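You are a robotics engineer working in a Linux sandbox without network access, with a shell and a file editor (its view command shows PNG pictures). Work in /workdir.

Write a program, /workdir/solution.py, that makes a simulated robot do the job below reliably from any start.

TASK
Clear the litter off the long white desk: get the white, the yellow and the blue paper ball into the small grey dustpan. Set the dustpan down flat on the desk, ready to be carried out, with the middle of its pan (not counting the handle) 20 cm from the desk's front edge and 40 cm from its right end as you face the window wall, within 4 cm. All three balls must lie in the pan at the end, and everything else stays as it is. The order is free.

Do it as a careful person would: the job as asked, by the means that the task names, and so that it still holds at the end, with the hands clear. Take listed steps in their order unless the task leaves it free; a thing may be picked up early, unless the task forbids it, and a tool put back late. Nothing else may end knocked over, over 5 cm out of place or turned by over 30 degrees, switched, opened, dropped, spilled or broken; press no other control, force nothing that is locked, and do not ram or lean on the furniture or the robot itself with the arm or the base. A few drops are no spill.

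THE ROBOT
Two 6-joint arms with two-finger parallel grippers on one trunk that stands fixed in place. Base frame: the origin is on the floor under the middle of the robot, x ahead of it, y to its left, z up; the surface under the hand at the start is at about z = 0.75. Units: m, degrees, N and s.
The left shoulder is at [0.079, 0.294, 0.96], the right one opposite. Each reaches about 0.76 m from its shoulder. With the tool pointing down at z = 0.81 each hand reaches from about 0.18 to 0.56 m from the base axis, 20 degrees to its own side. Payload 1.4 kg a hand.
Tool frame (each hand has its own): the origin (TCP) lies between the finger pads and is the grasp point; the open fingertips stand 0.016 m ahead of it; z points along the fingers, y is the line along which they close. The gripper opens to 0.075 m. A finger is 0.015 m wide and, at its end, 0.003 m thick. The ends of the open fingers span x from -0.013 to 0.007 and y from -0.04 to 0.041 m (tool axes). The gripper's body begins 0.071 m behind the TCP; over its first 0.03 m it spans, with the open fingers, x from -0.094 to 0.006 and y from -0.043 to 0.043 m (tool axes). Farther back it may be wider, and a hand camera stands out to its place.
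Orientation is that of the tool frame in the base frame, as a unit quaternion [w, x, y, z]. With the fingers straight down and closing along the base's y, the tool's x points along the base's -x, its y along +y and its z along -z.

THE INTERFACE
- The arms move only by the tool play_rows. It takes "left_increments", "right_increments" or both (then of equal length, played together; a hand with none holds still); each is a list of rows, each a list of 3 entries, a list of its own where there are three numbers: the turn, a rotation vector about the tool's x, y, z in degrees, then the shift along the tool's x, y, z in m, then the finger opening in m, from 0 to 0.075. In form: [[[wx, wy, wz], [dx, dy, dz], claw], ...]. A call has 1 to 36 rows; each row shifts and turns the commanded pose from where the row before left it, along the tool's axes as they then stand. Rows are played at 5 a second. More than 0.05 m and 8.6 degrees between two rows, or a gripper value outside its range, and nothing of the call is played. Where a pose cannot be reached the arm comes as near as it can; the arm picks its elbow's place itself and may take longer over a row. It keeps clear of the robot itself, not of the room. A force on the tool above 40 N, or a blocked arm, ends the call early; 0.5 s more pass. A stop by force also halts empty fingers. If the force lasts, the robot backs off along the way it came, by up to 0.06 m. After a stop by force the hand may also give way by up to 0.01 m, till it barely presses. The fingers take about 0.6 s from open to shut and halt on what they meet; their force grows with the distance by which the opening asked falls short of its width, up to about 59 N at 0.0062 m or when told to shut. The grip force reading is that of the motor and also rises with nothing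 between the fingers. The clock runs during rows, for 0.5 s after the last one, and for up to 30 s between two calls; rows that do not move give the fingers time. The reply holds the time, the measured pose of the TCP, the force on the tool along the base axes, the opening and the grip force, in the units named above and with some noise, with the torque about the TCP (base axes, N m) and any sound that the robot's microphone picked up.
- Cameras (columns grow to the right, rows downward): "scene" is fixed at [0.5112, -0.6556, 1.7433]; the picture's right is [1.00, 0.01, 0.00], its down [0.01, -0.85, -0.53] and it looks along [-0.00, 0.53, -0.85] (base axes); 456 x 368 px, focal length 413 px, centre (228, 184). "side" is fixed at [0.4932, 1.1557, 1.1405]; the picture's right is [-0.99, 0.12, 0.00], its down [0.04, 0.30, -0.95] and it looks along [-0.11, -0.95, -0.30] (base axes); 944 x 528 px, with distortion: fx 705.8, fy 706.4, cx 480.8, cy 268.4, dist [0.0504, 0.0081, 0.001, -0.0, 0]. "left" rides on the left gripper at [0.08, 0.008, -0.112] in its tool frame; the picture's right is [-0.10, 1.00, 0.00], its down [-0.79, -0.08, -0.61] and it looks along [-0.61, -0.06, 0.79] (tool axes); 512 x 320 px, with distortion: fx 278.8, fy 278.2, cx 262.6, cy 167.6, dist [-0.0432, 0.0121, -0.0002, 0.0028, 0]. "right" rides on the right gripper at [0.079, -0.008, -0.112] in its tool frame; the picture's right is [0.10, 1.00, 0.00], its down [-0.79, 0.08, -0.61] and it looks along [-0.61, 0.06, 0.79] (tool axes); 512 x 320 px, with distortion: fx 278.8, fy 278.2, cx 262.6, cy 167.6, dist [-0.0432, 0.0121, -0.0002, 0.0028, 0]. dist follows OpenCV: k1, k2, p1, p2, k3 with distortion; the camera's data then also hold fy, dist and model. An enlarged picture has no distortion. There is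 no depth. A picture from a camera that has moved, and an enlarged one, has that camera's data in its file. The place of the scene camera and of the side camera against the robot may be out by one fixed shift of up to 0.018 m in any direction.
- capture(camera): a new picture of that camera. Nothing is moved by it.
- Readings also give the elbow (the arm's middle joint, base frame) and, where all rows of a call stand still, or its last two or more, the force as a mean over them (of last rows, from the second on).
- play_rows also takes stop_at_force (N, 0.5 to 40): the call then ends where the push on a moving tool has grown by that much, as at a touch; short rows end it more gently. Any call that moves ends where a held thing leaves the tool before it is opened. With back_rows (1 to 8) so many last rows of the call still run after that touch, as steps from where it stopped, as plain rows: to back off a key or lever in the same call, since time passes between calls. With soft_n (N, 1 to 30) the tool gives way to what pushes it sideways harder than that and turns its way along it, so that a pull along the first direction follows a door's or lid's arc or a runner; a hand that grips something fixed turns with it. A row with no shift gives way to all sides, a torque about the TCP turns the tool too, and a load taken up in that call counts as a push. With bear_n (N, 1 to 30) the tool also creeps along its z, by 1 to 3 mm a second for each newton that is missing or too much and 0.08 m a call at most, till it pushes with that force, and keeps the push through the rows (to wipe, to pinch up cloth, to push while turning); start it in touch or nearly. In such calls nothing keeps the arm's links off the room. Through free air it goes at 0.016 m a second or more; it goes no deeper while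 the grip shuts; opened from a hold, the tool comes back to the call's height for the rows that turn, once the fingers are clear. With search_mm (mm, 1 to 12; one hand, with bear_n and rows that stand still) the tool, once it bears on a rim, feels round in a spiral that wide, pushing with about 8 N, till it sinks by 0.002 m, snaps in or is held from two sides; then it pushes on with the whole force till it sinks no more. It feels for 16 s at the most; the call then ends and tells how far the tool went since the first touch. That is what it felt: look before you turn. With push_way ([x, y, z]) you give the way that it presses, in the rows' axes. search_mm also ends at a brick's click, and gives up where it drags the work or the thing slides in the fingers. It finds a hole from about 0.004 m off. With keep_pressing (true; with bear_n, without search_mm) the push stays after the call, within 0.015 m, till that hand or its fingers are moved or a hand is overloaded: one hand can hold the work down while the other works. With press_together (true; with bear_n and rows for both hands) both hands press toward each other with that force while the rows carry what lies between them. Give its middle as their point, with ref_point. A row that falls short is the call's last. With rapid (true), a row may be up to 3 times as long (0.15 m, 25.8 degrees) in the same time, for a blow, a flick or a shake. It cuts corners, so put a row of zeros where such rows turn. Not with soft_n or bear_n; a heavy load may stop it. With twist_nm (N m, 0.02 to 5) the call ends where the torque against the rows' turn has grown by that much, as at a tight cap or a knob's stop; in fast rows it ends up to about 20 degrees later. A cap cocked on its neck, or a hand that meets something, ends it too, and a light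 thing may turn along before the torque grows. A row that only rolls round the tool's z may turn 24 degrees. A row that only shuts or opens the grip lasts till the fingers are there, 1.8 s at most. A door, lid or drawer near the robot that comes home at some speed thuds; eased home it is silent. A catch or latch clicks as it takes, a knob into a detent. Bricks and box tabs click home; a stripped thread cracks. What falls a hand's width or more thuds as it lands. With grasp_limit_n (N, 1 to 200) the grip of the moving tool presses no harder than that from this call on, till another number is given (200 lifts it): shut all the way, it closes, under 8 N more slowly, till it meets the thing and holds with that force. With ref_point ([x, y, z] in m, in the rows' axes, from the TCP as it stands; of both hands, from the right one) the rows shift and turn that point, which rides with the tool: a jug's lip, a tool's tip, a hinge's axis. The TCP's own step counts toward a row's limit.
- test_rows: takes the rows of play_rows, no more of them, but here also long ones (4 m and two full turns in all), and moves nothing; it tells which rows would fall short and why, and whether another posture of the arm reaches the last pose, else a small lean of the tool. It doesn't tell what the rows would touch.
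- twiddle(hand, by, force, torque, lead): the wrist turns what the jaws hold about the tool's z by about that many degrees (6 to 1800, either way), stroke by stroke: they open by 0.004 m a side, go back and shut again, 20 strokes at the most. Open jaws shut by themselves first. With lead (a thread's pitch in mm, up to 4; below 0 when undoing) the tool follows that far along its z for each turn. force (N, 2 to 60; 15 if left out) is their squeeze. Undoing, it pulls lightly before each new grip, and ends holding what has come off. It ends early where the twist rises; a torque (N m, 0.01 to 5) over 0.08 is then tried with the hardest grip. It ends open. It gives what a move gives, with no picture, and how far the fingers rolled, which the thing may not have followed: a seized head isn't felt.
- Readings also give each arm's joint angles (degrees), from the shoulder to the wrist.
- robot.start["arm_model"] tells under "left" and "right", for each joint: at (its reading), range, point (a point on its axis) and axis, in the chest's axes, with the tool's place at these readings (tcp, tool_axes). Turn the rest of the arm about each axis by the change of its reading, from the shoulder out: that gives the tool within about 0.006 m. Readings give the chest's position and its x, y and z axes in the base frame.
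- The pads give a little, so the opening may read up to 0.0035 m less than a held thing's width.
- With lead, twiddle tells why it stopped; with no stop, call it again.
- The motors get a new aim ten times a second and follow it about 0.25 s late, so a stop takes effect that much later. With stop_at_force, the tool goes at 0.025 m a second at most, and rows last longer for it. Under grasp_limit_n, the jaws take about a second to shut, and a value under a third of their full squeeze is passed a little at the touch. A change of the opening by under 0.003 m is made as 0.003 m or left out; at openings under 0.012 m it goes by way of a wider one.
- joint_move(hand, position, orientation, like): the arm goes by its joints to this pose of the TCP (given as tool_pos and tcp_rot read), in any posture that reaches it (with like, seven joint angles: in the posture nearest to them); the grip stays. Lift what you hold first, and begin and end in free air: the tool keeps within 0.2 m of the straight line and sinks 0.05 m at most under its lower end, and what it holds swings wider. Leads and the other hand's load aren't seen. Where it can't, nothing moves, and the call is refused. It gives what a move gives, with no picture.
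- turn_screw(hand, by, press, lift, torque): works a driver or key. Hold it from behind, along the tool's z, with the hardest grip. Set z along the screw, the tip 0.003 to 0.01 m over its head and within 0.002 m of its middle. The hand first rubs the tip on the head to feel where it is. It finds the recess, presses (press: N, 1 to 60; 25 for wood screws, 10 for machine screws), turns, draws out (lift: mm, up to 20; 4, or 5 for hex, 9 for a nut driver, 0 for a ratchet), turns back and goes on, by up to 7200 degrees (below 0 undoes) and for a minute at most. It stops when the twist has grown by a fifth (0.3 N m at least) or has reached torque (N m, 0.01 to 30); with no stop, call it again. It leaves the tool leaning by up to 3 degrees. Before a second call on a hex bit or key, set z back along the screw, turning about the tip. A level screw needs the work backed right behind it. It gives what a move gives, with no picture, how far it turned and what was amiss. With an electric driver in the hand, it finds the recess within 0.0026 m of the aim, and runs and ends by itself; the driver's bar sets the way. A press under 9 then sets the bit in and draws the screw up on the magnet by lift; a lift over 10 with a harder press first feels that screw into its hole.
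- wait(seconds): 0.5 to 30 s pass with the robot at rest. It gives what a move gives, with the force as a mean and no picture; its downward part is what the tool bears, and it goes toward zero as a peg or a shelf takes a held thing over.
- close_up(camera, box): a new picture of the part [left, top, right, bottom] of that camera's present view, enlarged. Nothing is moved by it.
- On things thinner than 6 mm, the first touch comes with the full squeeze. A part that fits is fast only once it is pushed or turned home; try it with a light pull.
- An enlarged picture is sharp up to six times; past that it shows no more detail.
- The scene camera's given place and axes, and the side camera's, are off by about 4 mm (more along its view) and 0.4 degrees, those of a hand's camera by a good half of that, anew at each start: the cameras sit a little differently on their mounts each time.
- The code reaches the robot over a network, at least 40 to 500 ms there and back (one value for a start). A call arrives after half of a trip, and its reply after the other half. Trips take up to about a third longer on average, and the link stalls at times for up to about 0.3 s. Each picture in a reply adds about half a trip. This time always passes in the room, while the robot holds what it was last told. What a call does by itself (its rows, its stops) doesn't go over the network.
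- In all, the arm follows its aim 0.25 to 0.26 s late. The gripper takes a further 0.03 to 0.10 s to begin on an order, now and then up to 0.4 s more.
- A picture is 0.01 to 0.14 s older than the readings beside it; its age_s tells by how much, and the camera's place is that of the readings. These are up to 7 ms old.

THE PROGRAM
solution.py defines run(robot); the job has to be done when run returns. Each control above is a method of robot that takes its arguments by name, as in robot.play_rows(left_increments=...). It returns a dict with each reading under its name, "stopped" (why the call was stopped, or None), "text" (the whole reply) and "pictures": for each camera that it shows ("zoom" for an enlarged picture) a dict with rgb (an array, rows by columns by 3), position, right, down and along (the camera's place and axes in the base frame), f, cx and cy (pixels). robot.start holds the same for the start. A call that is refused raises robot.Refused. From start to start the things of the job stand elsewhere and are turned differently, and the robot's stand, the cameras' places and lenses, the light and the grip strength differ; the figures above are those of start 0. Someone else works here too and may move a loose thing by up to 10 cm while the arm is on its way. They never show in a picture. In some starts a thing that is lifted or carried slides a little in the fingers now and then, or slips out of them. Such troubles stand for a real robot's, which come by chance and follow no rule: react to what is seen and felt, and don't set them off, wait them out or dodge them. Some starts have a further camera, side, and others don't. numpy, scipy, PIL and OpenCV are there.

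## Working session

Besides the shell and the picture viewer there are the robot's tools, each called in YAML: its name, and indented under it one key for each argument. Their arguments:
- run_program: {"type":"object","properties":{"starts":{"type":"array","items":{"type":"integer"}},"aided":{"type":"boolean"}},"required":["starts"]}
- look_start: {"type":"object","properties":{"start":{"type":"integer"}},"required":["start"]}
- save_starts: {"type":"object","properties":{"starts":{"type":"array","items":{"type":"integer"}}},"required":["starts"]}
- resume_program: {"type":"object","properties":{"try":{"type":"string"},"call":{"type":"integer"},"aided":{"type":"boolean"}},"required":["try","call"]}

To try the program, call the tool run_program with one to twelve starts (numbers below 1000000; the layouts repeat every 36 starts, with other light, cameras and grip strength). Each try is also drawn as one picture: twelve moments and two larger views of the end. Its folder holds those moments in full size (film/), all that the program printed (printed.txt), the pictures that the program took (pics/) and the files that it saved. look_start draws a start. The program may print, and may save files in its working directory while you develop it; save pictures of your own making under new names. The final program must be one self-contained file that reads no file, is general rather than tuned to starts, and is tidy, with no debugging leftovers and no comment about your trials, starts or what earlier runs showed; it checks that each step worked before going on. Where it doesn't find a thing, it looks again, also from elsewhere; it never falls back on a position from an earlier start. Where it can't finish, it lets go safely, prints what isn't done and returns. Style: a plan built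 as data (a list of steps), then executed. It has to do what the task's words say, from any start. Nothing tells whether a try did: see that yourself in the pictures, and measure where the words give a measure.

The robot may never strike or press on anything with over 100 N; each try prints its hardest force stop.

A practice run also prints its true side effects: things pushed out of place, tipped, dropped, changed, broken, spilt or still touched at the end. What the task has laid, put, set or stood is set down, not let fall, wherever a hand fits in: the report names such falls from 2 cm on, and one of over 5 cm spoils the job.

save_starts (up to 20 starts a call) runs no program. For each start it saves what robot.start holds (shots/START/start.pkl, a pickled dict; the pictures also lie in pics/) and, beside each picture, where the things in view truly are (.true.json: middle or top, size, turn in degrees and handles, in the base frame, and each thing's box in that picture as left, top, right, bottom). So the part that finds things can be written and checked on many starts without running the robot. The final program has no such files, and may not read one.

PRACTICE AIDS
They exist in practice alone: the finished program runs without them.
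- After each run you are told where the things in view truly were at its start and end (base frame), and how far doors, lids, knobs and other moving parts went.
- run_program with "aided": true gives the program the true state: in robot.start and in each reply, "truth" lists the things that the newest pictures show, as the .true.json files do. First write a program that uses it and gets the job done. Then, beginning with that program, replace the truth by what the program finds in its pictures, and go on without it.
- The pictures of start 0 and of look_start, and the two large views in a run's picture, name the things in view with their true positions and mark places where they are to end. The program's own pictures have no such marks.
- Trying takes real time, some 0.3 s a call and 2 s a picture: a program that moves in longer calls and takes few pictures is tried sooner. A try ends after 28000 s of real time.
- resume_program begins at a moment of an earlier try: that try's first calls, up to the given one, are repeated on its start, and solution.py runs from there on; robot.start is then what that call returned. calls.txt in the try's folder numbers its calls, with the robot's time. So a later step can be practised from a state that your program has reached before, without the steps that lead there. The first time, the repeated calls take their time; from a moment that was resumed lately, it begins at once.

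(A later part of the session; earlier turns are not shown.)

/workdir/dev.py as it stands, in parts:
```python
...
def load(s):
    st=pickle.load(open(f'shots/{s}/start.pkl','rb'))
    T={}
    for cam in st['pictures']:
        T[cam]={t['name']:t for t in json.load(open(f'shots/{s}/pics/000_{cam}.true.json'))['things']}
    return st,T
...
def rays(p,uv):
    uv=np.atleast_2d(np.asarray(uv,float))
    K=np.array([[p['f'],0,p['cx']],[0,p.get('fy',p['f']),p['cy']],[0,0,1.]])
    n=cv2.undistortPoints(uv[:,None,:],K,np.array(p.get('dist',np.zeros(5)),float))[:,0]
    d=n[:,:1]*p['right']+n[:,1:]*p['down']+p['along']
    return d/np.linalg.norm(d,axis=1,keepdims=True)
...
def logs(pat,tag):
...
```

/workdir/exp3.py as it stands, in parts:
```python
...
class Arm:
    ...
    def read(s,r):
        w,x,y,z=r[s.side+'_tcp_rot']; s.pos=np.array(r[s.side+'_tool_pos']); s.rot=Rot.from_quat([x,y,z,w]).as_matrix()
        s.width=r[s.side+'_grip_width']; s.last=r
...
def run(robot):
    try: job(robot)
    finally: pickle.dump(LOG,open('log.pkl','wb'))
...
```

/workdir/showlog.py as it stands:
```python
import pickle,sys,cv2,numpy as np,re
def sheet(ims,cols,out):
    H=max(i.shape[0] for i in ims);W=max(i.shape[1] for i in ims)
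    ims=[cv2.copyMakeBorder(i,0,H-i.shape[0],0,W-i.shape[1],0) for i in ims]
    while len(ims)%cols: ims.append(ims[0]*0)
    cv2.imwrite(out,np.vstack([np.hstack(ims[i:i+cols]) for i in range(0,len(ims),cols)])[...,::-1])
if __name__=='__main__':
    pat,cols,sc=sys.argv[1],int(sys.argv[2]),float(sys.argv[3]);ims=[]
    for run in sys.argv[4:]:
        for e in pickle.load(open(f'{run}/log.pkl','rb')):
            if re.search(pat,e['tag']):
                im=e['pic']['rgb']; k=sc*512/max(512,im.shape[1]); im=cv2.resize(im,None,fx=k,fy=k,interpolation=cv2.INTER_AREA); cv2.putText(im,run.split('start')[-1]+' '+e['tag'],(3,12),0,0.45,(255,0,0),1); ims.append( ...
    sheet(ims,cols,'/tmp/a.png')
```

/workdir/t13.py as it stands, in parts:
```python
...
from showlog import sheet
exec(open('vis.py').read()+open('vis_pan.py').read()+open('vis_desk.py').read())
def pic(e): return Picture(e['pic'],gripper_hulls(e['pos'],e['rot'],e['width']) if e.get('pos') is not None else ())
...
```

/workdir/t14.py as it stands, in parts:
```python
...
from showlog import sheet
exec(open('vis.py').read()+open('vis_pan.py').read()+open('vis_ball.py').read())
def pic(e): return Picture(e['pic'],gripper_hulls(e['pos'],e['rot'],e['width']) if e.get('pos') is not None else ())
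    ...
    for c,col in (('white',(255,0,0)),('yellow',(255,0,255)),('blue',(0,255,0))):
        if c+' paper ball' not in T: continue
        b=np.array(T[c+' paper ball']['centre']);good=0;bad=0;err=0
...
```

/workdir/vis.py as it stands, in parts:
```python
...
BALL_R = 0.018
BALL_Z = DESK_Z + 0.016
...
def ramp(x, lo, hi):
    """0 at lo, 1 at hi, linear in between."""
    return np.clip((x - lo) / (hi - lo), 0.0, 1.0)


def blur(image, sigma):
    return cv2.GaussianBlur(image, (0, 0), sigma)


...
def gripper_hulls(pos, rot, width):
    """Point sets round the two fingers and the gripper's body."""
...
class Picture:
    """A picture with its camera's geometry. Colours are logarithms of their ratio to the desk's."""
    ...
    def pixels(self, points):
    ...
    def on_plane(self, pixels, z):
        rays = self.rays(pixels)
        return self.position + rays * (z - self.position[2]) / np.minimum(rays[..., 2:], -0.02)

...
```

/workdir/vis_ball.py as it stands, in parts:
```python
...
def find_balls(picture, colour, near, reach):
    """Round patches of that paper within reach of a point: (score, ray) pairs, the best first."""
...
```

View /tmp/a.png

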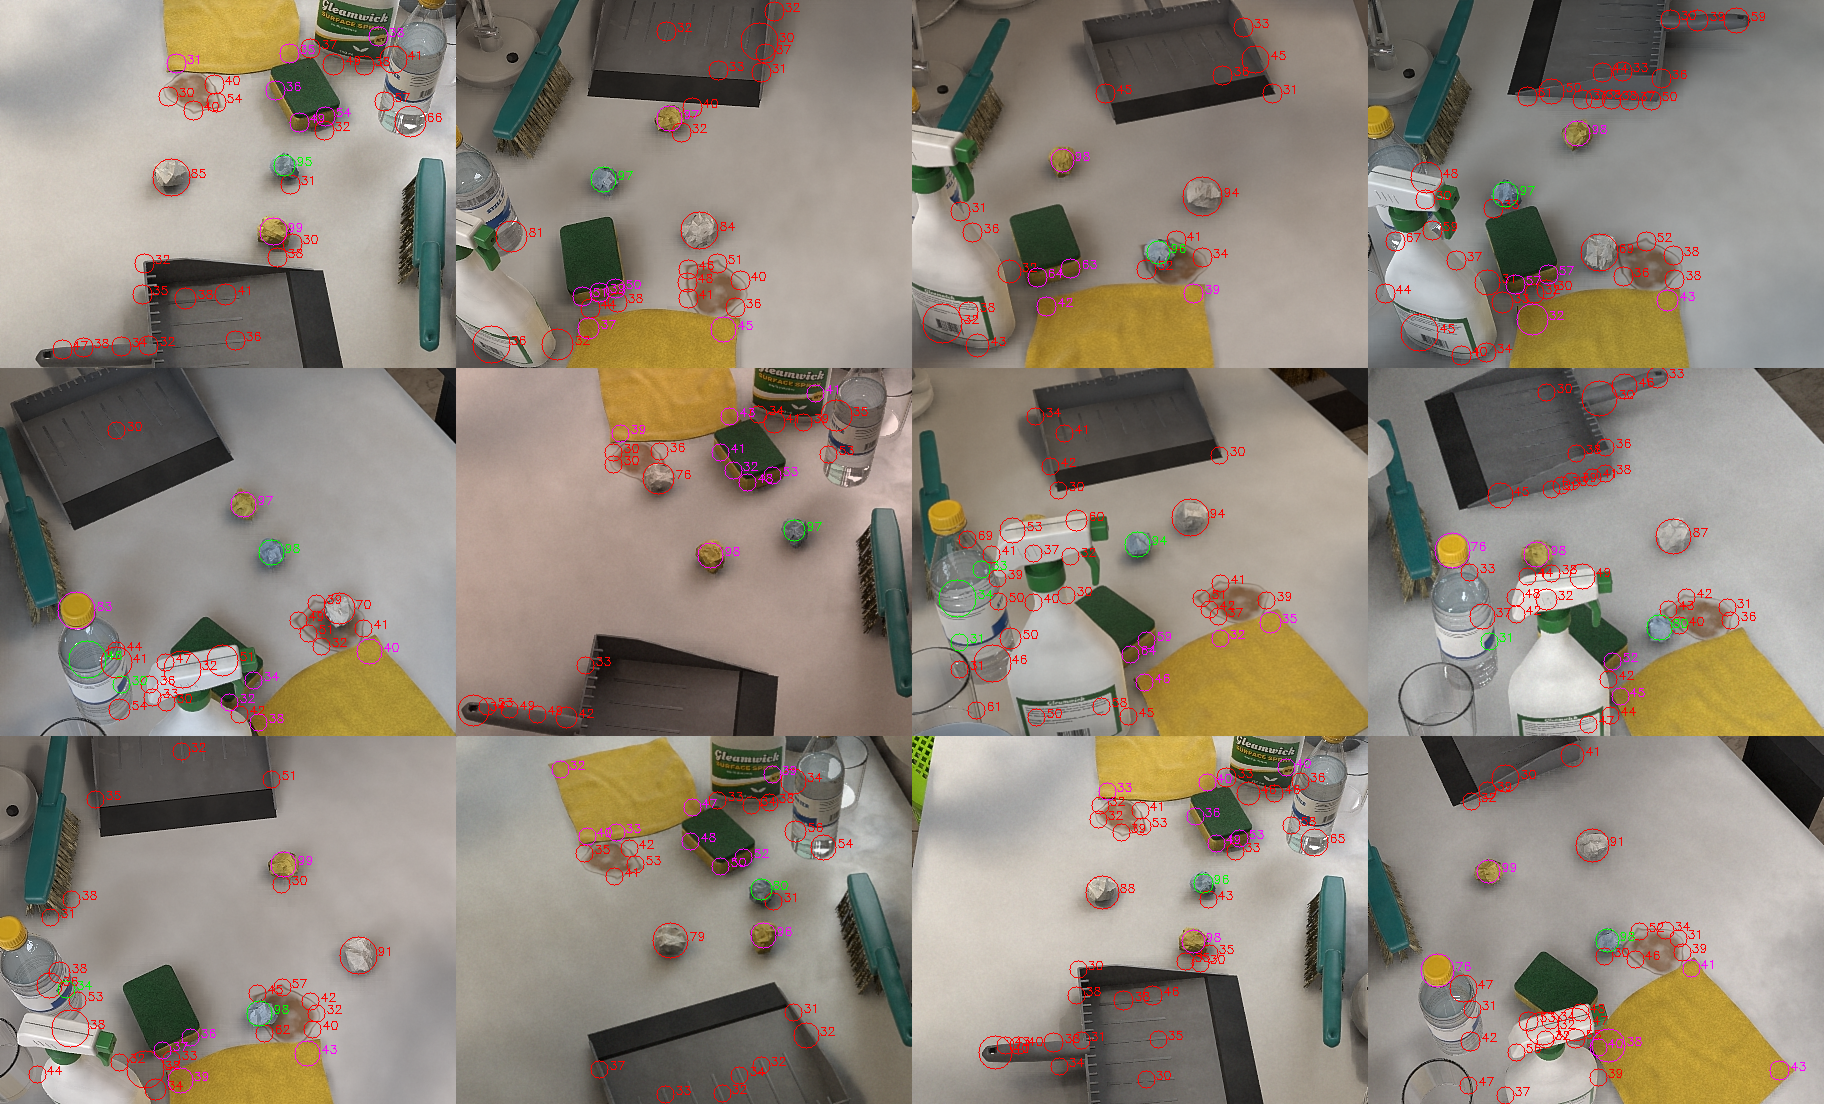

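```bash
cd /workdir && python t13.py shots | sed 's/ | /\n/g' | paste - - - | cut -c1-170; cat > t15.py <<'E'
from dev import *
from showlog import sheet
exec(open('vis.py').read()+open('vis_pan.py').read()+open('vis_ball.py').read())
def pic(e): return Picture(e['pic'],gripper_hulls(e['pos'],e['rot'],e['width']) if e.get('pos') is not None else ())
D=[]
for n,e,T in logs('runs/00[567]*','^balls$|lookL|^end$|ball [1-4]$'):
    P=pic(e)
    for c in ('white','yellow','blue'):
        if c+' paper ball' not in T: continue
        near='ball ' in e['tag']
        if near and not e['tag'].startswith(c): continue
        if e['tag']=='end' and c+' paper ball' not in e['truth']: continue
        b=np.array(T[c+' paper ball']['centre']);good=0
        for s,px,r in find_balls(P,c,b if near or e['tag']=='end' else np.array([0.55,0.14,BALL_Z]),0.12 if near else 0.6):
            X=P.on_plane(px,BALL_Z)
            if np.hypot(X[0]-.06,X[1]-.3)>0.78 or X[0]<0.25 or s<0.35: continue
            d=np.linalg.norm(np.cross(b-P.position,P.rays(px)))
            ok=d<(0.05 if 'look' in e['tag'] else 0.03) and not good; good|=ok
            exp=BALL_R*P.focal[0]/np.linalg.norm(X-P.position)
            k=14/exp; M=np.array([[k,0,32-k*px[0]],[0,k,32-k*px[1]]])
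            src=blur(P.ratio,0.45/k) if k<0.9 else P.ratio
            D.append(dict(n=n,tag=e['tag'],c=c,s=s,ok=ok,size=r/exp,patch=cv2.warpAffine(src,M,(65,65),flags=cv2.INTER_CUBIC,borderMode=cv2.BORDER_REPLICATE)))
pickle.dump(D,open('/tmp/D.pkl','wb'))
ims=[]
for c in ('white',):
  for ok in (1,0):
    L=sorted([d for d in D if d['c']==c and d['ok']==ok],key=lambda d:d['s']*(1 if ok else -1))[:96]
    for d in L:
        im=np.clip(d['patch']*170,0,255).astype(np.uint8).copy(); cv2.putText(im,'%d %.1f'%(d['s']*100,d['size']),(0,9),0,0.35,(0,160,0) if ok else (255,0,0)); ims.append(im)
    while len(ims)%24: ims.append(ims[0]*0)
sheet(ims,24,'/tmp/a.png')
E
python t15.py
```

```text
0 [-2. -5.] 0.00 0.00; 0.37 0.43	1 [-2.  6.] -0.01 0.00; 0.40 0.37	2 [-3. -0.] 0.00 0.00; 0.44 0.31
3 [-3.  0.] 0.00 0.00; 0.48 0.35	4 [-3. -0.] 0.00 0.00; 0.45 0.32	5 [-10. -12.] 0.00 0.01; 0.40 0.34
6 [-2. 27.] -0.01 -0.07; 0.49 -0.01	7 [-8. -5.] 0.00 0.00; 0.71 0.29	8 [-4. -1.] 0.00 0.00; 0.48 0.27
9 [-5. -4.] 0.00 0.00; 0.70 0.33	10 [-1. -2.] 0.00 0.00; 0.68 0.36	11 [-1.  6.] 0.02 -0.02; 0.42 0.49
12 [ -5. -10.] 0.00 0.02; 0.60 0.45	13 [-13. -11.] 0.01 -0.01; 0.46 0.40	14 [-5. -2.] 0.00 0.00; 0.51 0.21
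15 [2. 4.] 0.00 0.00; 0.64 0.34	16 [-3. -4.] 0.00 0.01; 0.41 0.26	17 [-1. -1.] 0.00 0.00; 0.67 0.33
18 [-2. -0.] 0.00 0.00; 0.63 0.31	19 [-2. -2.] -0.01 0.00; 0.62 0.35	20 [-4.  1.] 0.00 0.01; 0.58 0.35
21 [-6. -7.] 0.00 0.02; 0.81 0.34	22 [-8. -5.] 0.00 -0.01; 0.55 0.34	23 [ 1. -0.] 0.00 -0.01; 0.79 0.42
24 [-6.  1.] 0.00 0.00; 0.89 0.38	25 [-2.  7.] 0.00 0.00; 0.84 0.42	26 [-3.  6.] 0.00 0.00; 0.15 0.35
27 [-5. -2.] 0.00 0.00; 0.84 0.41	28 [-4.  5.] 0.00 -0.02; 0.54 0.01	29 [-2.  2.] 0.00 0.00; 0.72 0.37
30 [-5.  3.] 0.00 0.00; 0.83 0.30	31 [-5. -6.] 0.00 0.00; 0.51 0.32	32 [-0.  3.] 0.00 0.00; 0.55 0.39
33 [-5.  1.] 0.00 0.00; 0.59 0.21	34 [4. 2.] 0.00 0.00; 0.44 0.03	35 [-5.  5.] 0.00 0.01; 0.51 0.32
36 [1. 3.] 0.00 0.00; 0.51 0.24	37 [2. 6.] 0.00 -0.02; 0.87 0.42	38 [-0.  6.] 0.00 0.01; 0.68 0.26
39 [-1.  1.] 0.00 0.00; 0.88 0.39	0.6370184421539307	
```

View /tmp/a.png

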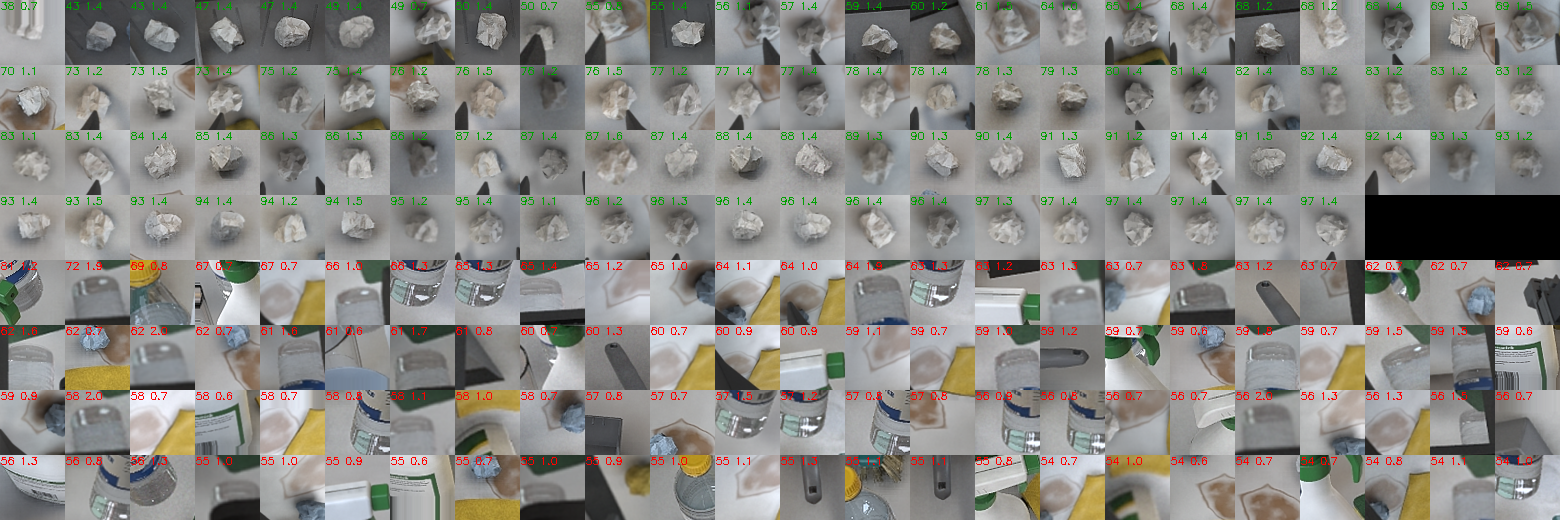

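```bash
cd /workdir && cat > t16.py <<'E'
from dev import *
from showlog import sheet
exec(open('vis.py').read())
D=pickle.load(open('/tmp/D.pkl','rb'))
yy,xx=np.mgrid[-32:33,-32:33];rr=np.hypot(xx,yy)/14;ang=np.arctan2(yy,xx)
def feats(d):
    log=np.log(blur(np.maximum(d['patch'],0.01),0.7));light=log[...,1]
    fine=light-blur(light,2.5);g=(cv2.Sobel(fine,-1,1,0)+1j*cv2.Sobel(fine,-1,0,1))/8;m=np.abs(g)
    ins=rr<0.85; w=np.minimum(m,np.percentile(m[ins],70))
    coh=abs((w*(g/(m+1e-9))**2)[ins].sum())/w[ins].sum()
    ring=(rr>1.1)&(rr<1.45)
    sec=[ring&(np.cos(ang-a)>0.9) for a in np.arange(8)*np.pi/4]
    pop=np.percentile(light[ins],75)-np.median(light[ring])
    sm=np.array([np.median(light[s]) for s in sec])
    pop2=np.percentile(light[ins],75)-np.sort(sm)[5]
    tex=np.percentile(m[ins],35)
    red,blue=blur(log[...,0]-light,1),blur(log[...,2]-light,1)
    chroma=np.hypot(red-np.median(red[ins]),blue-np.median(blue[ins]))
    return dict(s=d['s'],size=d['size'],coh=coh,pop=pop,pop2=pop2,tex=tex*100,ch=np.percentile(chroma[ins],90),spread=np.ptp(np.percentile(light[ins],[5,95])),light=np.median(light[ins]),red=np.median(red[ins]),blue=np.median(blue[ins]))
if __name__=='__main__':
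  for c in ('white','yellow','blue'):
    F={ok:[feats(d) for d in D if d['c']==c and d['ok']==ok and d['s']>(0.4 if ok else 0.45)] for ok in (1,0)}
    print(c,len(F[1]),len(F[0]))
    for k in F[1][0]: print(k.ljust(7),np.percentile([f[k] for f in F[1]],[0,3,10,50,90,97,100]).round(2),np.percentile([f[k] for f in F[0]],[0,10,25,50,75,90,100]).round(2))
E
python t16.py
```

```text
white 92 326
s       [0.44 0.48 0.56 0.83 0.96 0.97 0.98] [0.45 0.46 0.47 0.51 0.55 0.61 0.81]
size    [0.65 0.97 1.16 1.37 1.44 1.48 1.65] [0.6  0.67 0.7  0.84 1.09 1.36 2.04]
coh     [0.02 0.04 0.1  0.2  0.31 0.41 0.56] [0.02 0.15 0.26 0.45 0.63 0.77 0.94]
pop     [-0.2  -0.06  0.01  0.18  0.47  0.73  0.8 ] [-0.45 -0.05  0.01  0.05  0.14  0.25  1.2 ]
pop2    [-0.31 -0.15 -0.07  0.1   0.4   0.68  0.78] [-0.53 -0.19 -0.08 -0.02  0.02  0.07  0.75]
tex     [1.75 1.82 2.09 2.65 3.58 3.83 4.23] [0.23 0.9  1.1  1.37 1.83 2.4  8.34]
ch      [0.01 0.01 0.01 0.03 0.05 0.07 0.09] [0.01 0.02 0.03 0.05 0.09 0.12 0.52]
spread  [0.27 0.31 0.34 0.5  0.73 1.01 1.26] [0.18 0.27 0.35 0.44 0.61 0.83 1.53]
light   [-0.72 -0.55 -0.39 -0.14  0.02  0.04  0.09] [-0.87 -0.71 -0.47 -0.19 -0.1   0.05  0.24]
red     [-0.02 -0.01 -0.    0.01  0.03  0.04  0.07] [-0.05 -0.02 -0.01  0.    0.02  0.03  0.05]
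blue    [-0.07 -0.06 -0.05 -0.02 -0.01  0.    0.03] [-0.1  -0.04 -0.02 -0.    0.01  0.02  0.04]
yellow 88 95
s       [0.56 0.91 0.96 0.98 0.99 1.   1.  ] [0.46 0.47 0.51 0.58 0.61 0.68 0.84]
size    [0.82 0.84 0.93 1.01 1.15 1.29 1.46] [0.61 0.64 0.74 0.81 0.88 0.92 1.38]
coh     [0.04 0.06 0.08 0.16 0.3  0.34 0.5 ] [0.03 0.33 0.47 0.61 0.71 0.76 0.86]
pop     [-0.19 -0.11 -0.08  0.08  0.25  0.65  0.73] [-0.2  -0.12 -0.08 -0.03  0.02  0.1   0.22]
pop2    [-0.32 -0.23 -0.19 -0.03  0.17  0.62  0.7 ] [-0.63 -0.37 -0.28 -0.2  -0.09 -0.02  0.13]
tex     [1.65 1.91 2.3  2.81 3.9  4.45 4.72] [0.47 0.99 1.56 2.03 2.75 3.18 4.05]
ch      [0.03 0.05 0.06 0.08 0.13 0.14 0.16] [0.08 0.31 0.45 0.5  0.56 0.59 0.8 ]
spread  [0.28 0.32 0.36 0.57 0.83 0.94 1.11] [0.09 0.42 0.7  0.78 0.85 0.9  1.36]
light   [-0.78 -0.73 -0.63 -0.33 -0.14 -0.09 -0.07] [-1.39 -1.21 -0.98 -0.76 -0.58 -0.39 -0.04]
red     [0.07 0.08 0.1  0.12 0.14 0.15 0.17] [0.04 0.09 0.11 0.13 0.14 0.17 0.22]
blue    [-0.7  -0.68 -0.67 -0.64 -0.6  -0.58 -0.56] [-1.5  -0.76 -0.7  -0.66 -0.61 -0.58 -0.43]
blue 86 3
s       [0.51 0.72 0.88 0.97 0.99 0.99 1.  ] [0.45 0.45 0.46 0.46 0.46 0.47 0.47]
size    [0.71 0.84 0.85 0.99 1.07 1.25 1.39] [1.04 1.1  1.18 1.32 1.39 1.43 1.46]
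coh     [0.02 0.03 0.06 0.14 0.26 0.33 0.38] [0.14 0.15 0.16 0.17 0.26 0.32 0.35]
pop     [-0.26 -0.22 -0.17  0.01  0.26  0.63  0.78] [-0.02  0.    0.04  0.09  0.17  0.22  0.25]
pop2    [-0.42 -0.34 -0.27 -0.07  0.15  0.59  0.75] [-0.06 -0.03  0.01  0.08  0.09  0.1   0.1 ]
tex     [1.58 1.93 2.25 2.85 4.05 4.3  4.92] [1.16 1.23 1.34 1.51 2.26 2.71 3.01]
ch      [0.01 0.02 0.03 0.04 0.05 0.07 0.08] [0.01 0.01 0.02 0.03 0.1  0.14 0.17]
spread  [0.34 0.36 0.4  0.57 0.89 0.93 1.1 ] [0.23 0.23 0.23 0.24 0.42 0.53 0.6 ]
light   [-0.88 -0.8  -0.71 -0.41 -0.16 -0.12 -0.03] [-0.28 -0.27 -0.27 -0.26 -0.23 -0.21 -0.2 ]
red     [-0.18 -0.16 -0.15 -0.13 -0.11 -0.09 -0.07] [-0.1  -0.1  -0.1  -0.1  -0.08 -0.08 -0.07]
blue    [0.05 0.06 0.09 0.12 0.14 0.15 0.18] [0.05 0.05 0.05 0.05 0.06 0.06 0.06]
```

```bash
cd /workdir && cat > vis_ball.py <<'E'


def disc(radius, inner=-1.0):
    n = int(np.ceil(radius)) + 1
    r = np.hypot(*np.mgrid[-n:n + 1, -n:n + 1])
    kernel = (ramp(r, radius + 0.5, radius - 0.5) * ramp(r, inner - 0.5, inner + 0.5)).astype(np.float32)
    return kernel / kernel.sum()


def paper_map(ratio, colour):
    """How much each pixel looks like crumpled paper of this colour (0 to 1), and the way its creases run."""
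    log = np.log(blur(np.maximum(ratio, 0.01), 0.7))
    light, red, blue = log[..., 1], blur(log[..., 0] - log[..., 1], 0.8), blur(log[..., 2] - log[..., 1], 0.8)
    fine = light - blur(light, 2.5)
    slope = (cv2.Sobel(fine, -1, 1, 0) + 1j * cv2.Sobel(fine, -1, 0, 1)) / 8
    floor = max(P0, P1 * np.percentile(np.abs(slope), 25))
    creases = ramp(np.abs(slope), floor, floor + P2).astype(np.float32)
    grain = creases * np.exp(2j * np.angle(slope))
    creases = cv2.morphologyEx(creases, cv2.MORPH_CLOSE, cv2.getStructuringElement(cv2.MORPH_ELLIPSE, (5, 5)))
    if colour == "yellow":
        hue = ramp(blue, -0.28, -0.45) * ramp(red, -0.04, 0.04) * ramp(red, 0.32, 0.22)
    elif colour == "blue":
        hue = ramp(blue - red, 0.07, 0.16) * ramp(blue - red, 0.62, 0.45) * ramp(blue, -0.02, 0.03)
    else:
        hue = ramp(blue - red, 0.13, 0.06) * ramp(blue - red, -0.24, -0.14) * ramp(np.abs(red + blue), 0.2, 0.1)
        hue = cv2.erode((hue * ramp(light, -1.25, -0.85)).astype(np.float32), np.ones((3, 3)))
    return (hue * ramp(light, -1.7, -1.3) * creases).astype(np.float32), grain


def find_balls(picture, colour, near, reach):
    """Round patches of that paper within reach of a point: (score, pixel) pairs, the best first."""
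    radius = BALL_R * picture.focal[0] / np.linalg.norm(near - picture.position)
    scale = min(14.0 / radius, 1.8)
    ratio, clear = (cv2.resize(image, None, fx=scale, fy=scale,
                               interpolation=cv2.INTER_AREA if scale < 1 else cv2.INTER_CUBIC)
                    for image in (picture.ratio, picture.clear))
    paper, grain = paper_map(ratio, colour)
    paper *= np.clip(clear, 0, 1)
    rows, cols = np.mgrid[:paper.shape[0], :paper.shape[1]]

    def mean(image, kernel):
        return cv2.filter2D(image.astype(np.float32), -1, kernel, borderType=cv2.BORDER_CONSTANT)

    found = []
    for size in radius * scale * 1.17 ** np.arange(-2, 4):
        core, whole = disc(0.9 * size), disc(1.15 * size)
        one_way = np.hypot(mean(grain.real, core), mean(grain.imag, core)) / (mean(np.abs(grain), core) + 1e-3)
        score = (mean(paper, core) - P3 * mean(paper, disc(1.7 * size, 1.2 * size))) * ramp(one_way, P4, P5)
        mass, at_u, at_v = (mean(paper * k, whole) for k in (1, cols, rows))
        for v, u in zip(*np.nonzero((score > 0.2) & (score == cv2.dilate(score, np.ones((9, 9)))))):
            pixel = (np.array([at_u[v, u], at_v[v, u]]) / mass[v, u] + 0.5) / scale - 0.5
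            distance = np.linalg.norm(picture.on_plane(pixel, near[2]) - picture.position)
            across = size / scale * distance / picture.focal[0] / BALL_R
            if np.linalg.norm(np.cross(near - picture.position, picture.rays(pixel))) < reach:
                found.append((score[v, u] * ramp(across, P6, P6 + 0.2) * ramp(across, 1.9, 1.5), pixel, size / scale))
    found.sort(key=lambda f: -f[0])
    return [f for i, f in enumerate(found) if all(np.linalg.norm(f[1] - g[1]) > g[2] for g in found[:i])]
E
cat > t17.py <<'E'
from dev import *
from showlog import sheet
exec(open('vis.py').read()+open('vis_ball.py').read())
def pic(e): return Picture(e['pic'],gripper_hulls(e['pos'],e['rot'],e['width']) if e.get('pos') is not None else ())
items=[(n,e['tag'],pic(e),T,e['truth']) for n,e,T in logs('runs/00[567]*','^balls$|lookL|^end$|ball [1-4]$') if n!='007/6' or e['tag']=='balls']
def ev(cols,show=False):
  for c in cols:
    G={};B={};D=[]
    for n,tag,P,T,now in items:
        near='ball ' in tag
        if c+' paper ball' not in now or near and not tag.startswith(c): continue
        kind='near' if near else tag[:4]
        b=np.array(T[c+' paper ball']['centre']);good=0;bad=0
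        for s,px,r in find_balls(P,c,b if near or tag=='end' else np.array([0.55,0.14,BALL_Z]),0.12 if near else 0.6):
            X=P.on_plane(px,BALL_Z)
            if np.hypot(X[0]-.06,X[1]-.3)>0.76 or X[0]<0.25: continue
            ok=np.linalg.norm(np.cross(b-P.position,P.rays(px)))<(0.05 if 'look' in tag else 0.03) and not good
            if ok: good=s
            else: bad=max(bad,s)
            if show and (s>0.4 and not ok or ok and s<0.6):
                exp=BALL_R*P.focal[0]/np.linalg.norm(X-P.position);k=14/exp; M=np.array([[k,0,40-k*px[0]],[0,k,40-k*px[1]]])
                im=np.clip(cv2.warpAffine(P.ratio,M,(81,81),flags=cv2.INTER_CUBIC)*170,0,255).astype(np.uint8);cv2.putText(im,'%d %.1f %s'%(s*100,r/exp,kind[:2]),(0,9),0,0.35,(0,160,0) if ok else (255,0,0));IM.append((c,ok,s,im))
        G.setdefault(kind,[]).append(good);B.setdefault(kind,[]).append(bad)
    print(c,' '.join('%s: %s/%s'%(k,(np.sort(G[k])[[0,1,2,len(G[k])//2]]*100).astype(int),(np.sort(B[k])[[len(B[k])//2,-2,-1]]*100).astype(int)) for k in G))
IM=[]
for a in sys.argv[1:]:
    P0,P1,P2,P3,P4,P5,P6=map(float,a.split(','));print(a); ev(['white'] if len(sys.argv)>2 else ['white','yellow','blue'],len(sys.argv)==2)
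if IM: sheet([i[3] for i in sorted(IM,key=lambda i:i[:3])],18,'/tmp/a.png')
E
time python t17.py .006,2,.010,1.2,.65,.35,.7 .009,2,.012,1.2,.65,.35,.7 .012,2,.012,1.2,.65,.35,.7 .009,2,.012,0.8,.65,.35,.8 .012,2,.012,0.8,.6,.3,.8  .015,2,.012,0.8,.6,.3,.8
```

```text
.006,2,.010,1.2,.65,.35,.7
white ball: [67 70 71 86]/[50 65 68] near: [42 51 55 79]/[56 73 77] end: [25 43 46 52]/[47 57 58] look: [ 0  0 49 84]/[57 63 70]
.009,2,.012,1.2,.65,.35,.7
white ball: [70 74 76 91]/[51 68 71] near: [51 52 58 83]/[51 71 71] end: [41 52 58 64]/[51 57 58] look: [ 0  0 49 87]/[54 65 66]
.012,2,.012,1.2,.65,.35,.7
white ball: [70 75 78 92]/[51 69 73] near: [53 59 60 86]/[47 65 66] end: [56 57 62 69]/[47 60 61] look: [ 0  0 48 88]/[53 66 66]
.009,2,.012,0.8,.65,.35,.8
white ball: [77 79 79 92]/[60 77 80] near: [62 67 68 87]/[58 75 75] end: [60 62 66 74]/[51 64 64] look: [ 0  0 44 90]/[64 71 72]
.012,2,.012,0.8,.6,.3,.8
white ball: [78 81 81 93]/[52 76 78] near: [63 68 71 89]/[49 68 69] end: [65 70 71 78]/[50 66 67] look: [ 0  0 41 88]/[62 70 71]
.015,2,.012,0.8,.6,.3,.8
white ball: [78 81 82 92]/[52 77 79] near: [64 68 72 89]/[44 62 62] end: [66 72 76 79]/[49 67 67] look: [ 0  0 38 86]/[60 68 70]
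real	3m23.096s
user	3m19.691s
sys	0m2.357s
```

```bash
cd /workdir && time python t17.py .014,2,.012,1.0,.6,.3,.7
```

```text
.014,2,.012,1.0,.6,.3,.7
white ball: [74 78 81 92]/[48 71 74] near: [60 64 68 88]/[45 61 64] end: [61 68 69 75]/[49 64 64] look: [ 0  0 43 86]/[58 67 69]
yellow ball: [ 0 90 96 98]/[36 66 68] near: [ 0  0 76 97]/[ 0 40 46] end: [86 87 95 98]/[0 0 0] look: [ 0  0  0 95]/[33 58 60]
blue ball: [68 71 77 95]/[ 0 32 38] near: [ 0  0  0 96]/[ 0  0 18] end: [ 0  0  0 97]/[ 0 30 30] look: [ 0  0  0 94]/[0 0 0]
real	1m42.381s
user	1m40.148s
sys	0m1.579s
```

View /tmp/a.png

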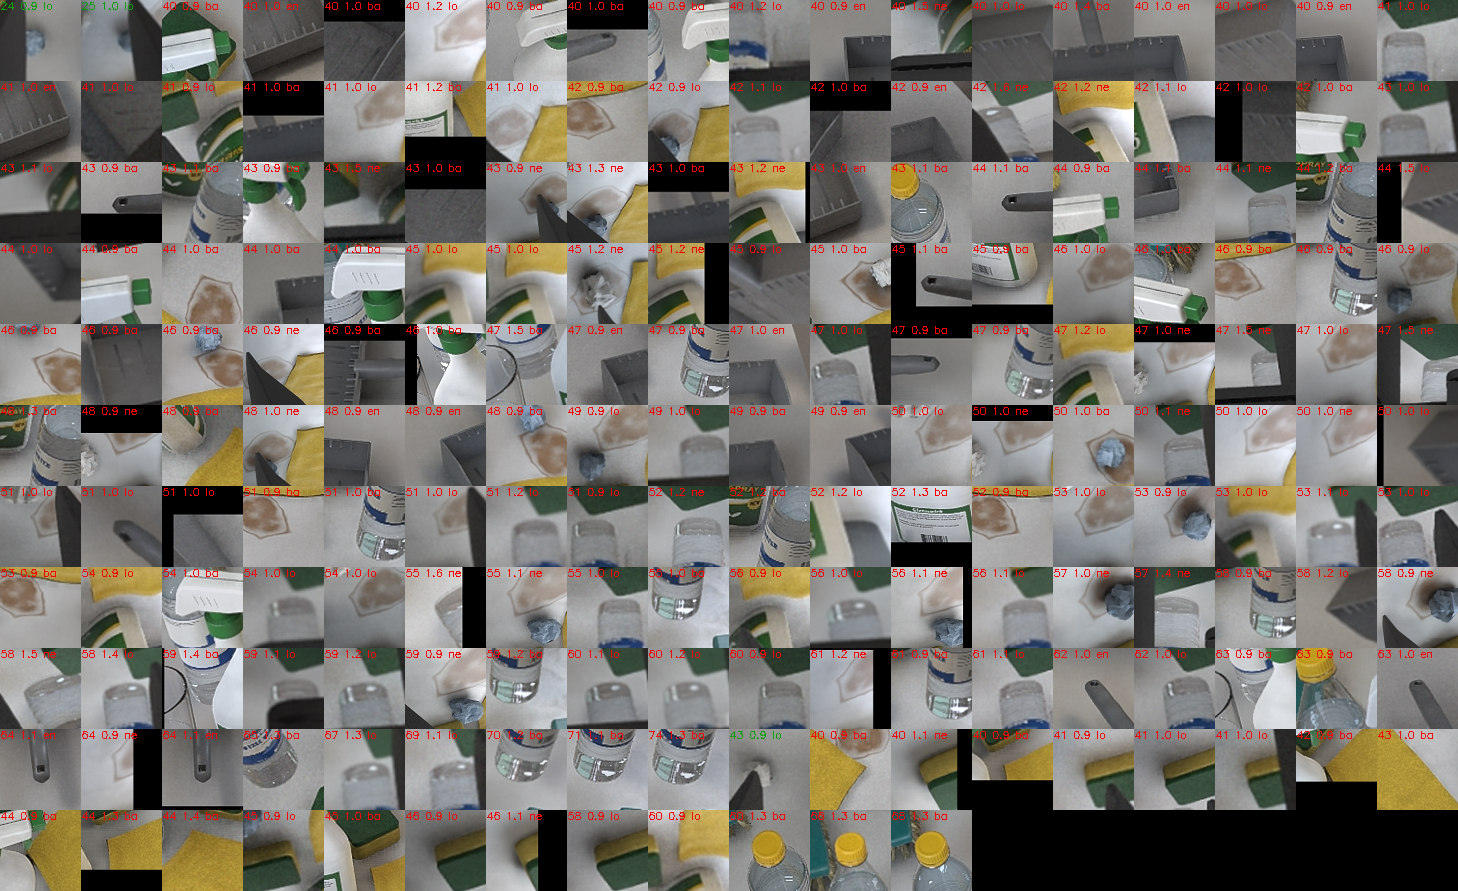

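```bash
cd /workdir && sed -i 's/max(P0, P1 \*/max(0.014, 2 */; s/floor + P2/floor + 0.012/; s/- P3 \* mean/- mean/; s/P4, P5/0.6, 0.3/; s/P6, P6 + 0.2/0.7, 0.9/' vis_ball.py && cat > t18.py <<'E'
from dev import *
from showlog import sheet
exec(open('vis.py').read()+open('vis_ball.py').read())
def pic(e): return Picture(e['pic'],gripper_hulls(e['pos'],e['rot'],e['width']) if e.get('pos') is not None else ())
ims=[]
for n,e,T in logs('runs/00[567]*','^end$|ball [1-4]$'):
  for c in ('yellow','blue'):
    tag=e['tag'];near='ball ' in tag
    if c+' paper ball' not in e['truth'] or near and not tag.startswith(c): continue
    P=pic(e);b=np.array(T[c+' paper ball']['centre']);f=find_balls(P,c,b,0.03)
    if not f or f[0][0]<0.7:
        im=P.rgb.copy();cv2.circle(im,tuple(P.pixels(b).astype(int)),3,(255,0,0));cv2.putText(im,n+' '+tag+' '+c+(' %.2f'%f[0][0] if f else ''),(3,15),0,0.5,(255,0,0));ims.append(im)
sheet(ims,3,'/tmp/a.png')
E
python t18.py
```

```text
(no output)
```

View /tmp/a.png

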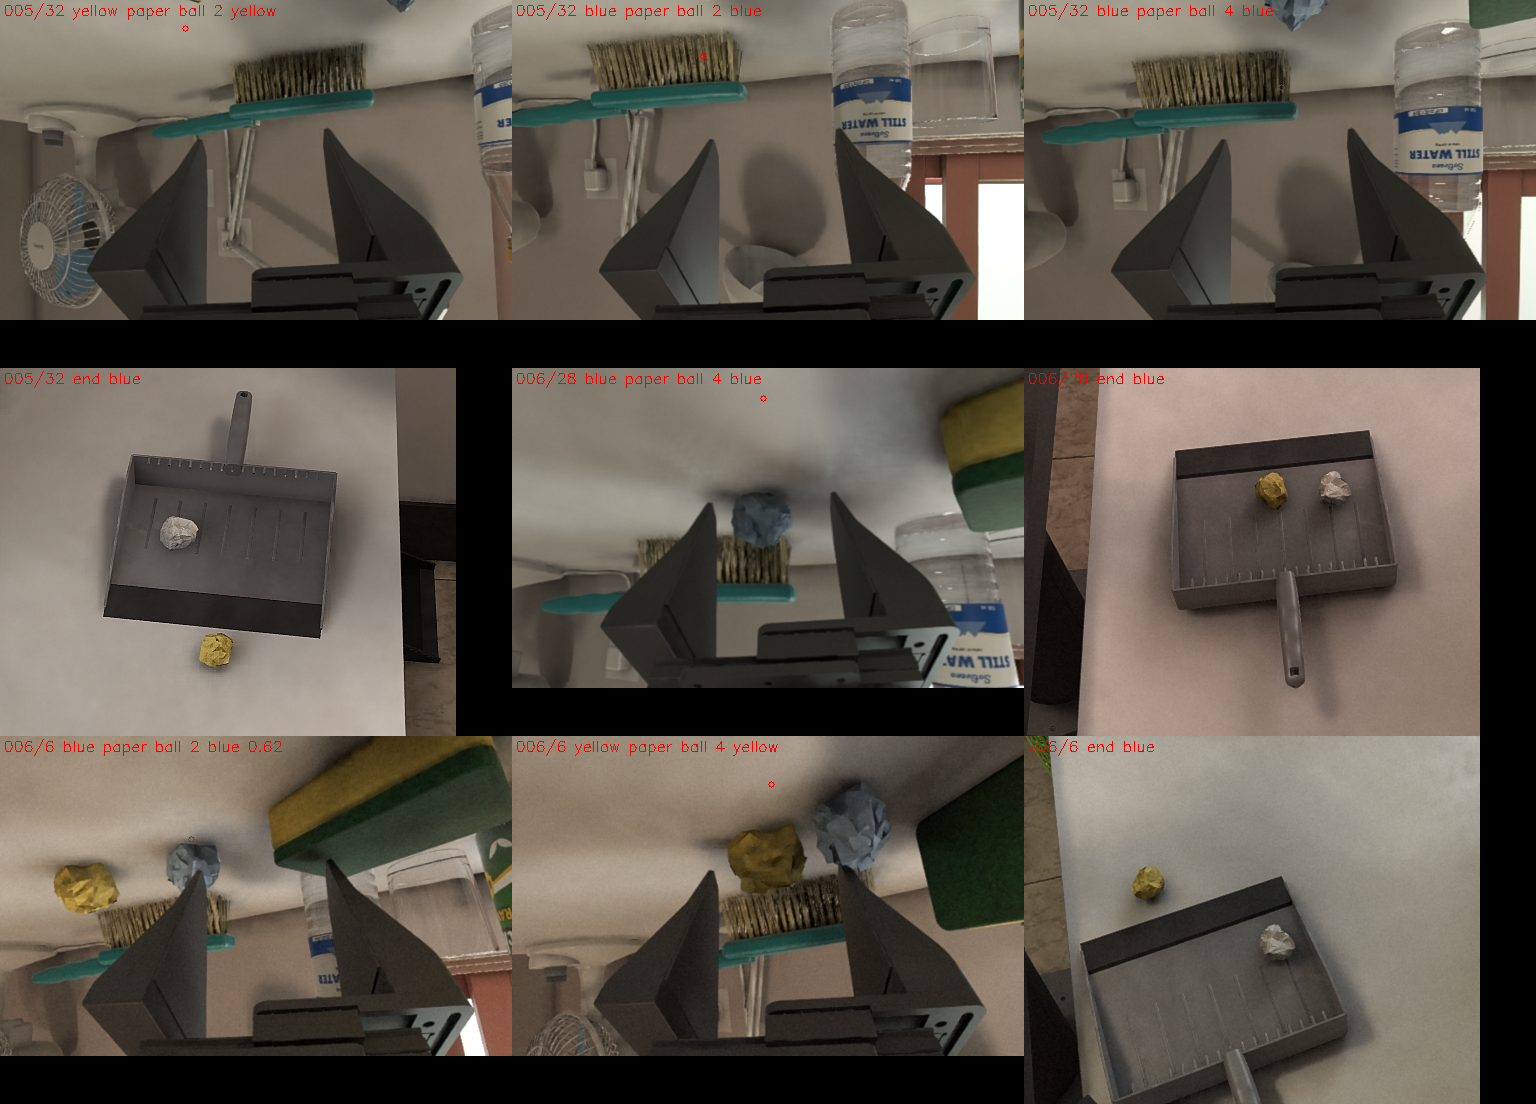

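```bash
cd /workdir && cat > t19.py <<'E'
from dev import *
exec(open('vis.py').read()+open('vis_ball.py').read())
def pic(e): return Picture(e['pic'],gripper_hulls(e['pos'],e['rot'],e['width']) if e.get('pos') is not None else ())
last=None
for n,e,T in logs(sys.argv[1],'ball [1-5]$'):
    c=e['tag'].split()[0]
    if e['tag'][-1]=='1': b=np.array(T[c+' paper ball']['centre'])
    if np.hypot(b[0]-.06,b[1]-.3)<0.6: continue
    P=pic(e);f=find_balls(P,c,b,0.07);now=np.array(T[c+' paper ball']['centre'])
    s=''
    if f:
        ray=P.rays(f[0][1]);X=P.position+ray*((now-P.position)@ray); s='%.2f off %s rad %.0f'%(f[0][0],((X-now)*1000).round(),f[0][2]*np.linalg.norm(now-P.position)/P.focal[0]*1000)
    print(n,c[0],e['tag'][-1],'r%.2f'%np.hypot(b[0]-.06,b[1]-.3),'tilt %.0f'%np.degrees(np.arccos(-e['rot'][2,2])),'q',np.round(e['q'])[[1,3,4]],'pos-b',((e['pos']-now)*1000).round(),'moved',round(np.linalg.norm(now-b)*1000),s,e['pic'].get('age_s'))
E
python t19.py 'runs/00[56]*' | cut -c1-150
```

```text
005/32 y 1 r0.65 tilt 45 q [44. 80. 11.] pos-b [-68.  32.  93.] moved 0 0.97 off [ -7.  10. -15.] rad 21 0.032
005/32 y 2 r0.65 tilt 44 q [63. 47. 26.] pos-b [ 4. 42. 79.] moved 0  0.047
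005/32 y 3 r0.65 tilt 44 q [63. 49. 25.] pos-b [-29. -29.  75.] moved 0 0.88 off [-1. 10. -3.] rad 18 0.041
005/32 y 4 r0.65 tilt 44 q [69. 43. 24.] pos-b [-3.  1. 49.] moved 0 0.95 off [-1. 12. -9.] rad 18 0.033
005/32 y 5 r0.65 tilt 44 q [73. 46. 17.] pos-b [-1.  0.  3.] moved 0 0.60 off [  1.  10. -10.] rad 25 0.049
005/32 b 1 r0.68 tilt 49 q [47. 78.  6.] pos-b [-77.  21.  88.] moved 0 0.94 off [ -8.   8. -17.] rad 21 0.024
005/32 b 2 r0.68 tilt 46 q [70. 39. 24.] pos-b [-8. 42. 63.] moved 0  0.018
005/32 b 3 r0.68 tilt 47 q [70. 39. 24.] pos-b [-25. -35.  65.] moved 0 0.97 off [-4. 10. -6.] rad 18 0.033
005/32 b 4 r0.68 tilt 48 q [79. 26. 28.] pos-b [-0.  1. 44.] moved 0 0.19 off [-17.  15. -28.] rad 25 0.028
005/32 b 5 r0.68 tilt 49 q [80. 34. 18.] pos-b [-0.  0.  6.] moved 0 0.36 off [ -0.   8. -10.] rad 29 0.049
006/1 y 1 r0.67 tilt 47 q [45. 79.  9.] pos-b [-70.  36.  94.] moved 0 0.96 off [ 1. -8. 11.] rad 18 0.028
006/1 y 2 r0.67 tilt 47 q [61. 58. 15.] pos-b [-9. 45. 63.] moved 0 1.00 off [ 1. -5.  9.] rad 21 0.052
006/1 y 3 r0.67 tilt 46 q [61. 58. 15.] pos-b [-46. -22.  57.] moved 0 0.91 off [ 3. -4. 11.] rad 18 0.052
006/1 y 4 r0.67 tilt 46 q [72. 41. 21.] pos-b [-4. -1. 41.] moved 0 0.93 off [ 2. -4.  9.] rad 18 0.052
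006/1 y 5 r0.67 tilt 47 q [74. 43. 16.] pos-b [-1. -2. 13.] moved 0 0.89 off [-1. -5. 12.] rad 15 0.026
006/12 b 1 r0.64 tilt 40 q [45. 75. 20.] pos-b [-68.  16. 100.] moved 0 0.99 off [ 5. -0.  7.] rad 18 0.119
006/12 b 2 r0.64 tilt 41 q [59. 57. 23.] pos-b [-17.  42.  65.] moved 0 0.99 off [4. 3. 3.] rad 18 0.115
006/12 b 3 r0.64 tilt 40 q [60. 56. 24.] pos-b [-33. -37.  64.] moved 0 0.97 off [3. 2. 6.] rad 18 0.125
006/12 b 4 r0.64 tilt 40 q [70. 41. 29.] pos-b [-1. -2. 41.] moved 0 0.99 off [3. 1. 5.] rad 18 0.099
006/12 b 5 r0.64 tilt 42 q [73. 43. 22.] pos-b [ 8. -3. 12.] moved 0 0.92 off [2. 0. 6.] rad 18 0.106
006/28 b 1 r0.67 tilt 45 q [47. 74. 15.] pos-b [-69.  22. 100.] moved 0 0.98 off [ 6. -7. 17.] rad 18 0.043
006/28 b 2 r0.67 tilt 45 q [64. 49. 22.] pos-b [-9. 42. 68.] moved 0 0.99 off [ 5. -3. 12.] rad 15 0.023
006/28 b 3 r0.67 tilt 44 q [65. 48. 23.] pos-b [-32. -33.  64.] moved 0 1.00 off [  6. -10.  16.] rad 18 0.023
006/28 b 4 r0.67 tilt 45 q [80. 21. 34.] pos-b [ 7. -2. 53.] moved 0 0.00 off [ 7. -8. 57.] rad 13 0.042
006/28 b 5 r0.67 tilt 51 q [79. 26. 24.] pos-b [25. -6. 55.] moved 0 0.99 off [-1. -9. 14.] rad 13 0.042
006/29 y 1 r0.67 tilt 49 q [46. 80.  5.] pos-b [-73.  33.  86.] moved 0 0.96 off [-1. -1. -1.] rad 18 0.024
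006/29 y 2 r0.67 tilt 49 q [62. 57. 12.] pos-b [-12.  48.  55.] moved 0 1.00 off [ 2.  2. -0.] rad 18 0.026
006/29 y 3 r0.67 tilt 48 q [63. 56. 13.] pos-b [-39. -26.  56.] moved 0 0.93 off [-0.  1. -1.] rad 18 0.047
006/29 y 4 r0.67 tilt 48 q [75. 35. 21.] pos-b [ 2.  1. 39.] moved 0 1.00 off [ 0.  1. -1.] rad 18 0.048
006/29 y 5 r0.67 tilt 49 q [78. 39. 14.] pos-b [0. 0. 2.] moved 0 0.87 off [0. 0. 1.] rad 18 0.042
006/30 y 1 r0.66 tilt 45 q [46. 78. 12.] pos-b [-72.  17.  91.] moved 0 0.99 off [-2.  4. -5.] rad 18 0.085
006/30 y 2 r0.66 tilt 45 q [62. 56. 18.] pos-b [-18.  43.  57.] moved 0 0.99 off [-2.  3. -6.] rad 18 0.073
006/30 y 3 r0.66 tilt 45 q [62. 56. 18.] pos-b [-35. -36.  57.] moved 0 0.98 off [-1.  4. -1.] rad 18 0.07
006/30 y 4 r0.66 tilt 45 q [74. 36. 25.] pos-b [ 1. -3. 39.] moved 0 0.99 off [-0.  4. -2.] rad 18 0.098
006/30 y 5 r0.66 tilt 45 q [76. 41. 18.] pos-b [ 0.  1. -1.] moved 0 0.96 off [ 0.  2. -2.] rad 18 0.075
006/6 b 1 r0.66 tilt 45 q [44. 85.  6.] pos-b [-82.  38.  74.] moved 0 0.98 off [ 5. -7. 21.] rad 18 0.103
006/6 b 2 r0.66 tilt 46 q [58. 66. 10.] pos-b [-25.  57.  47.] moved 0 0.62 off [ 5.  1. 11.] rad 18 0.086
006/6 b 3 r0.66 tilt 46 q [58. 65. 11.] pos-b [-45.  -1.  45.] moved 14 0.73 off [  2. -12.  23.] rad 16 0.105
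006/6 b 4 r0.66 tilt 48 q [67. 51. 14.] pos-b [-5. 17. 43.] moved 14 0.96 off [ 4. -3. 16.] rad 19 0.115
006/6 b 5 r0.66 tilt 66 q [ 67.  65. -18.] pos-b [18.  2. 40.] moved 10 0.00 off [-2. -3. 15.] rad 14 0.089
006/6 y 1 r0.67 tilt 49 q [44. 82.  6.] pos-b [-73.  31. 101.] moved 0 0.94 off [  3. -14.  25.] rad 18 0.106
006/6 y 2 r0.67 tilt 48 q [58. 62. 12.] pos-b [-14.  45.  68.] moved 0 0.97 off [ 4. -7. 24.] rad 18 0.092
006/6 y 3 r0.67 tilt 49 q [59. 60. 12.] pos-b [-44. -27.  71.] moved 0 0.98 off [  4. -11.  17.] rad 21 0.089
006/6 y 4 r0.67 tilt 50 q [69. 44. 17.] pos-b [ 2. -5. 58.] moved 0 0.56 off [  2. -13.  36.] rad 13 0.095
006/6 y 5 r0.67 tilt 56 q [71. 56. -2.] pos-b [ 9. -5. 16.] moved 0 0.00 off [-5. -7. 14.] rad 13 0.089
```

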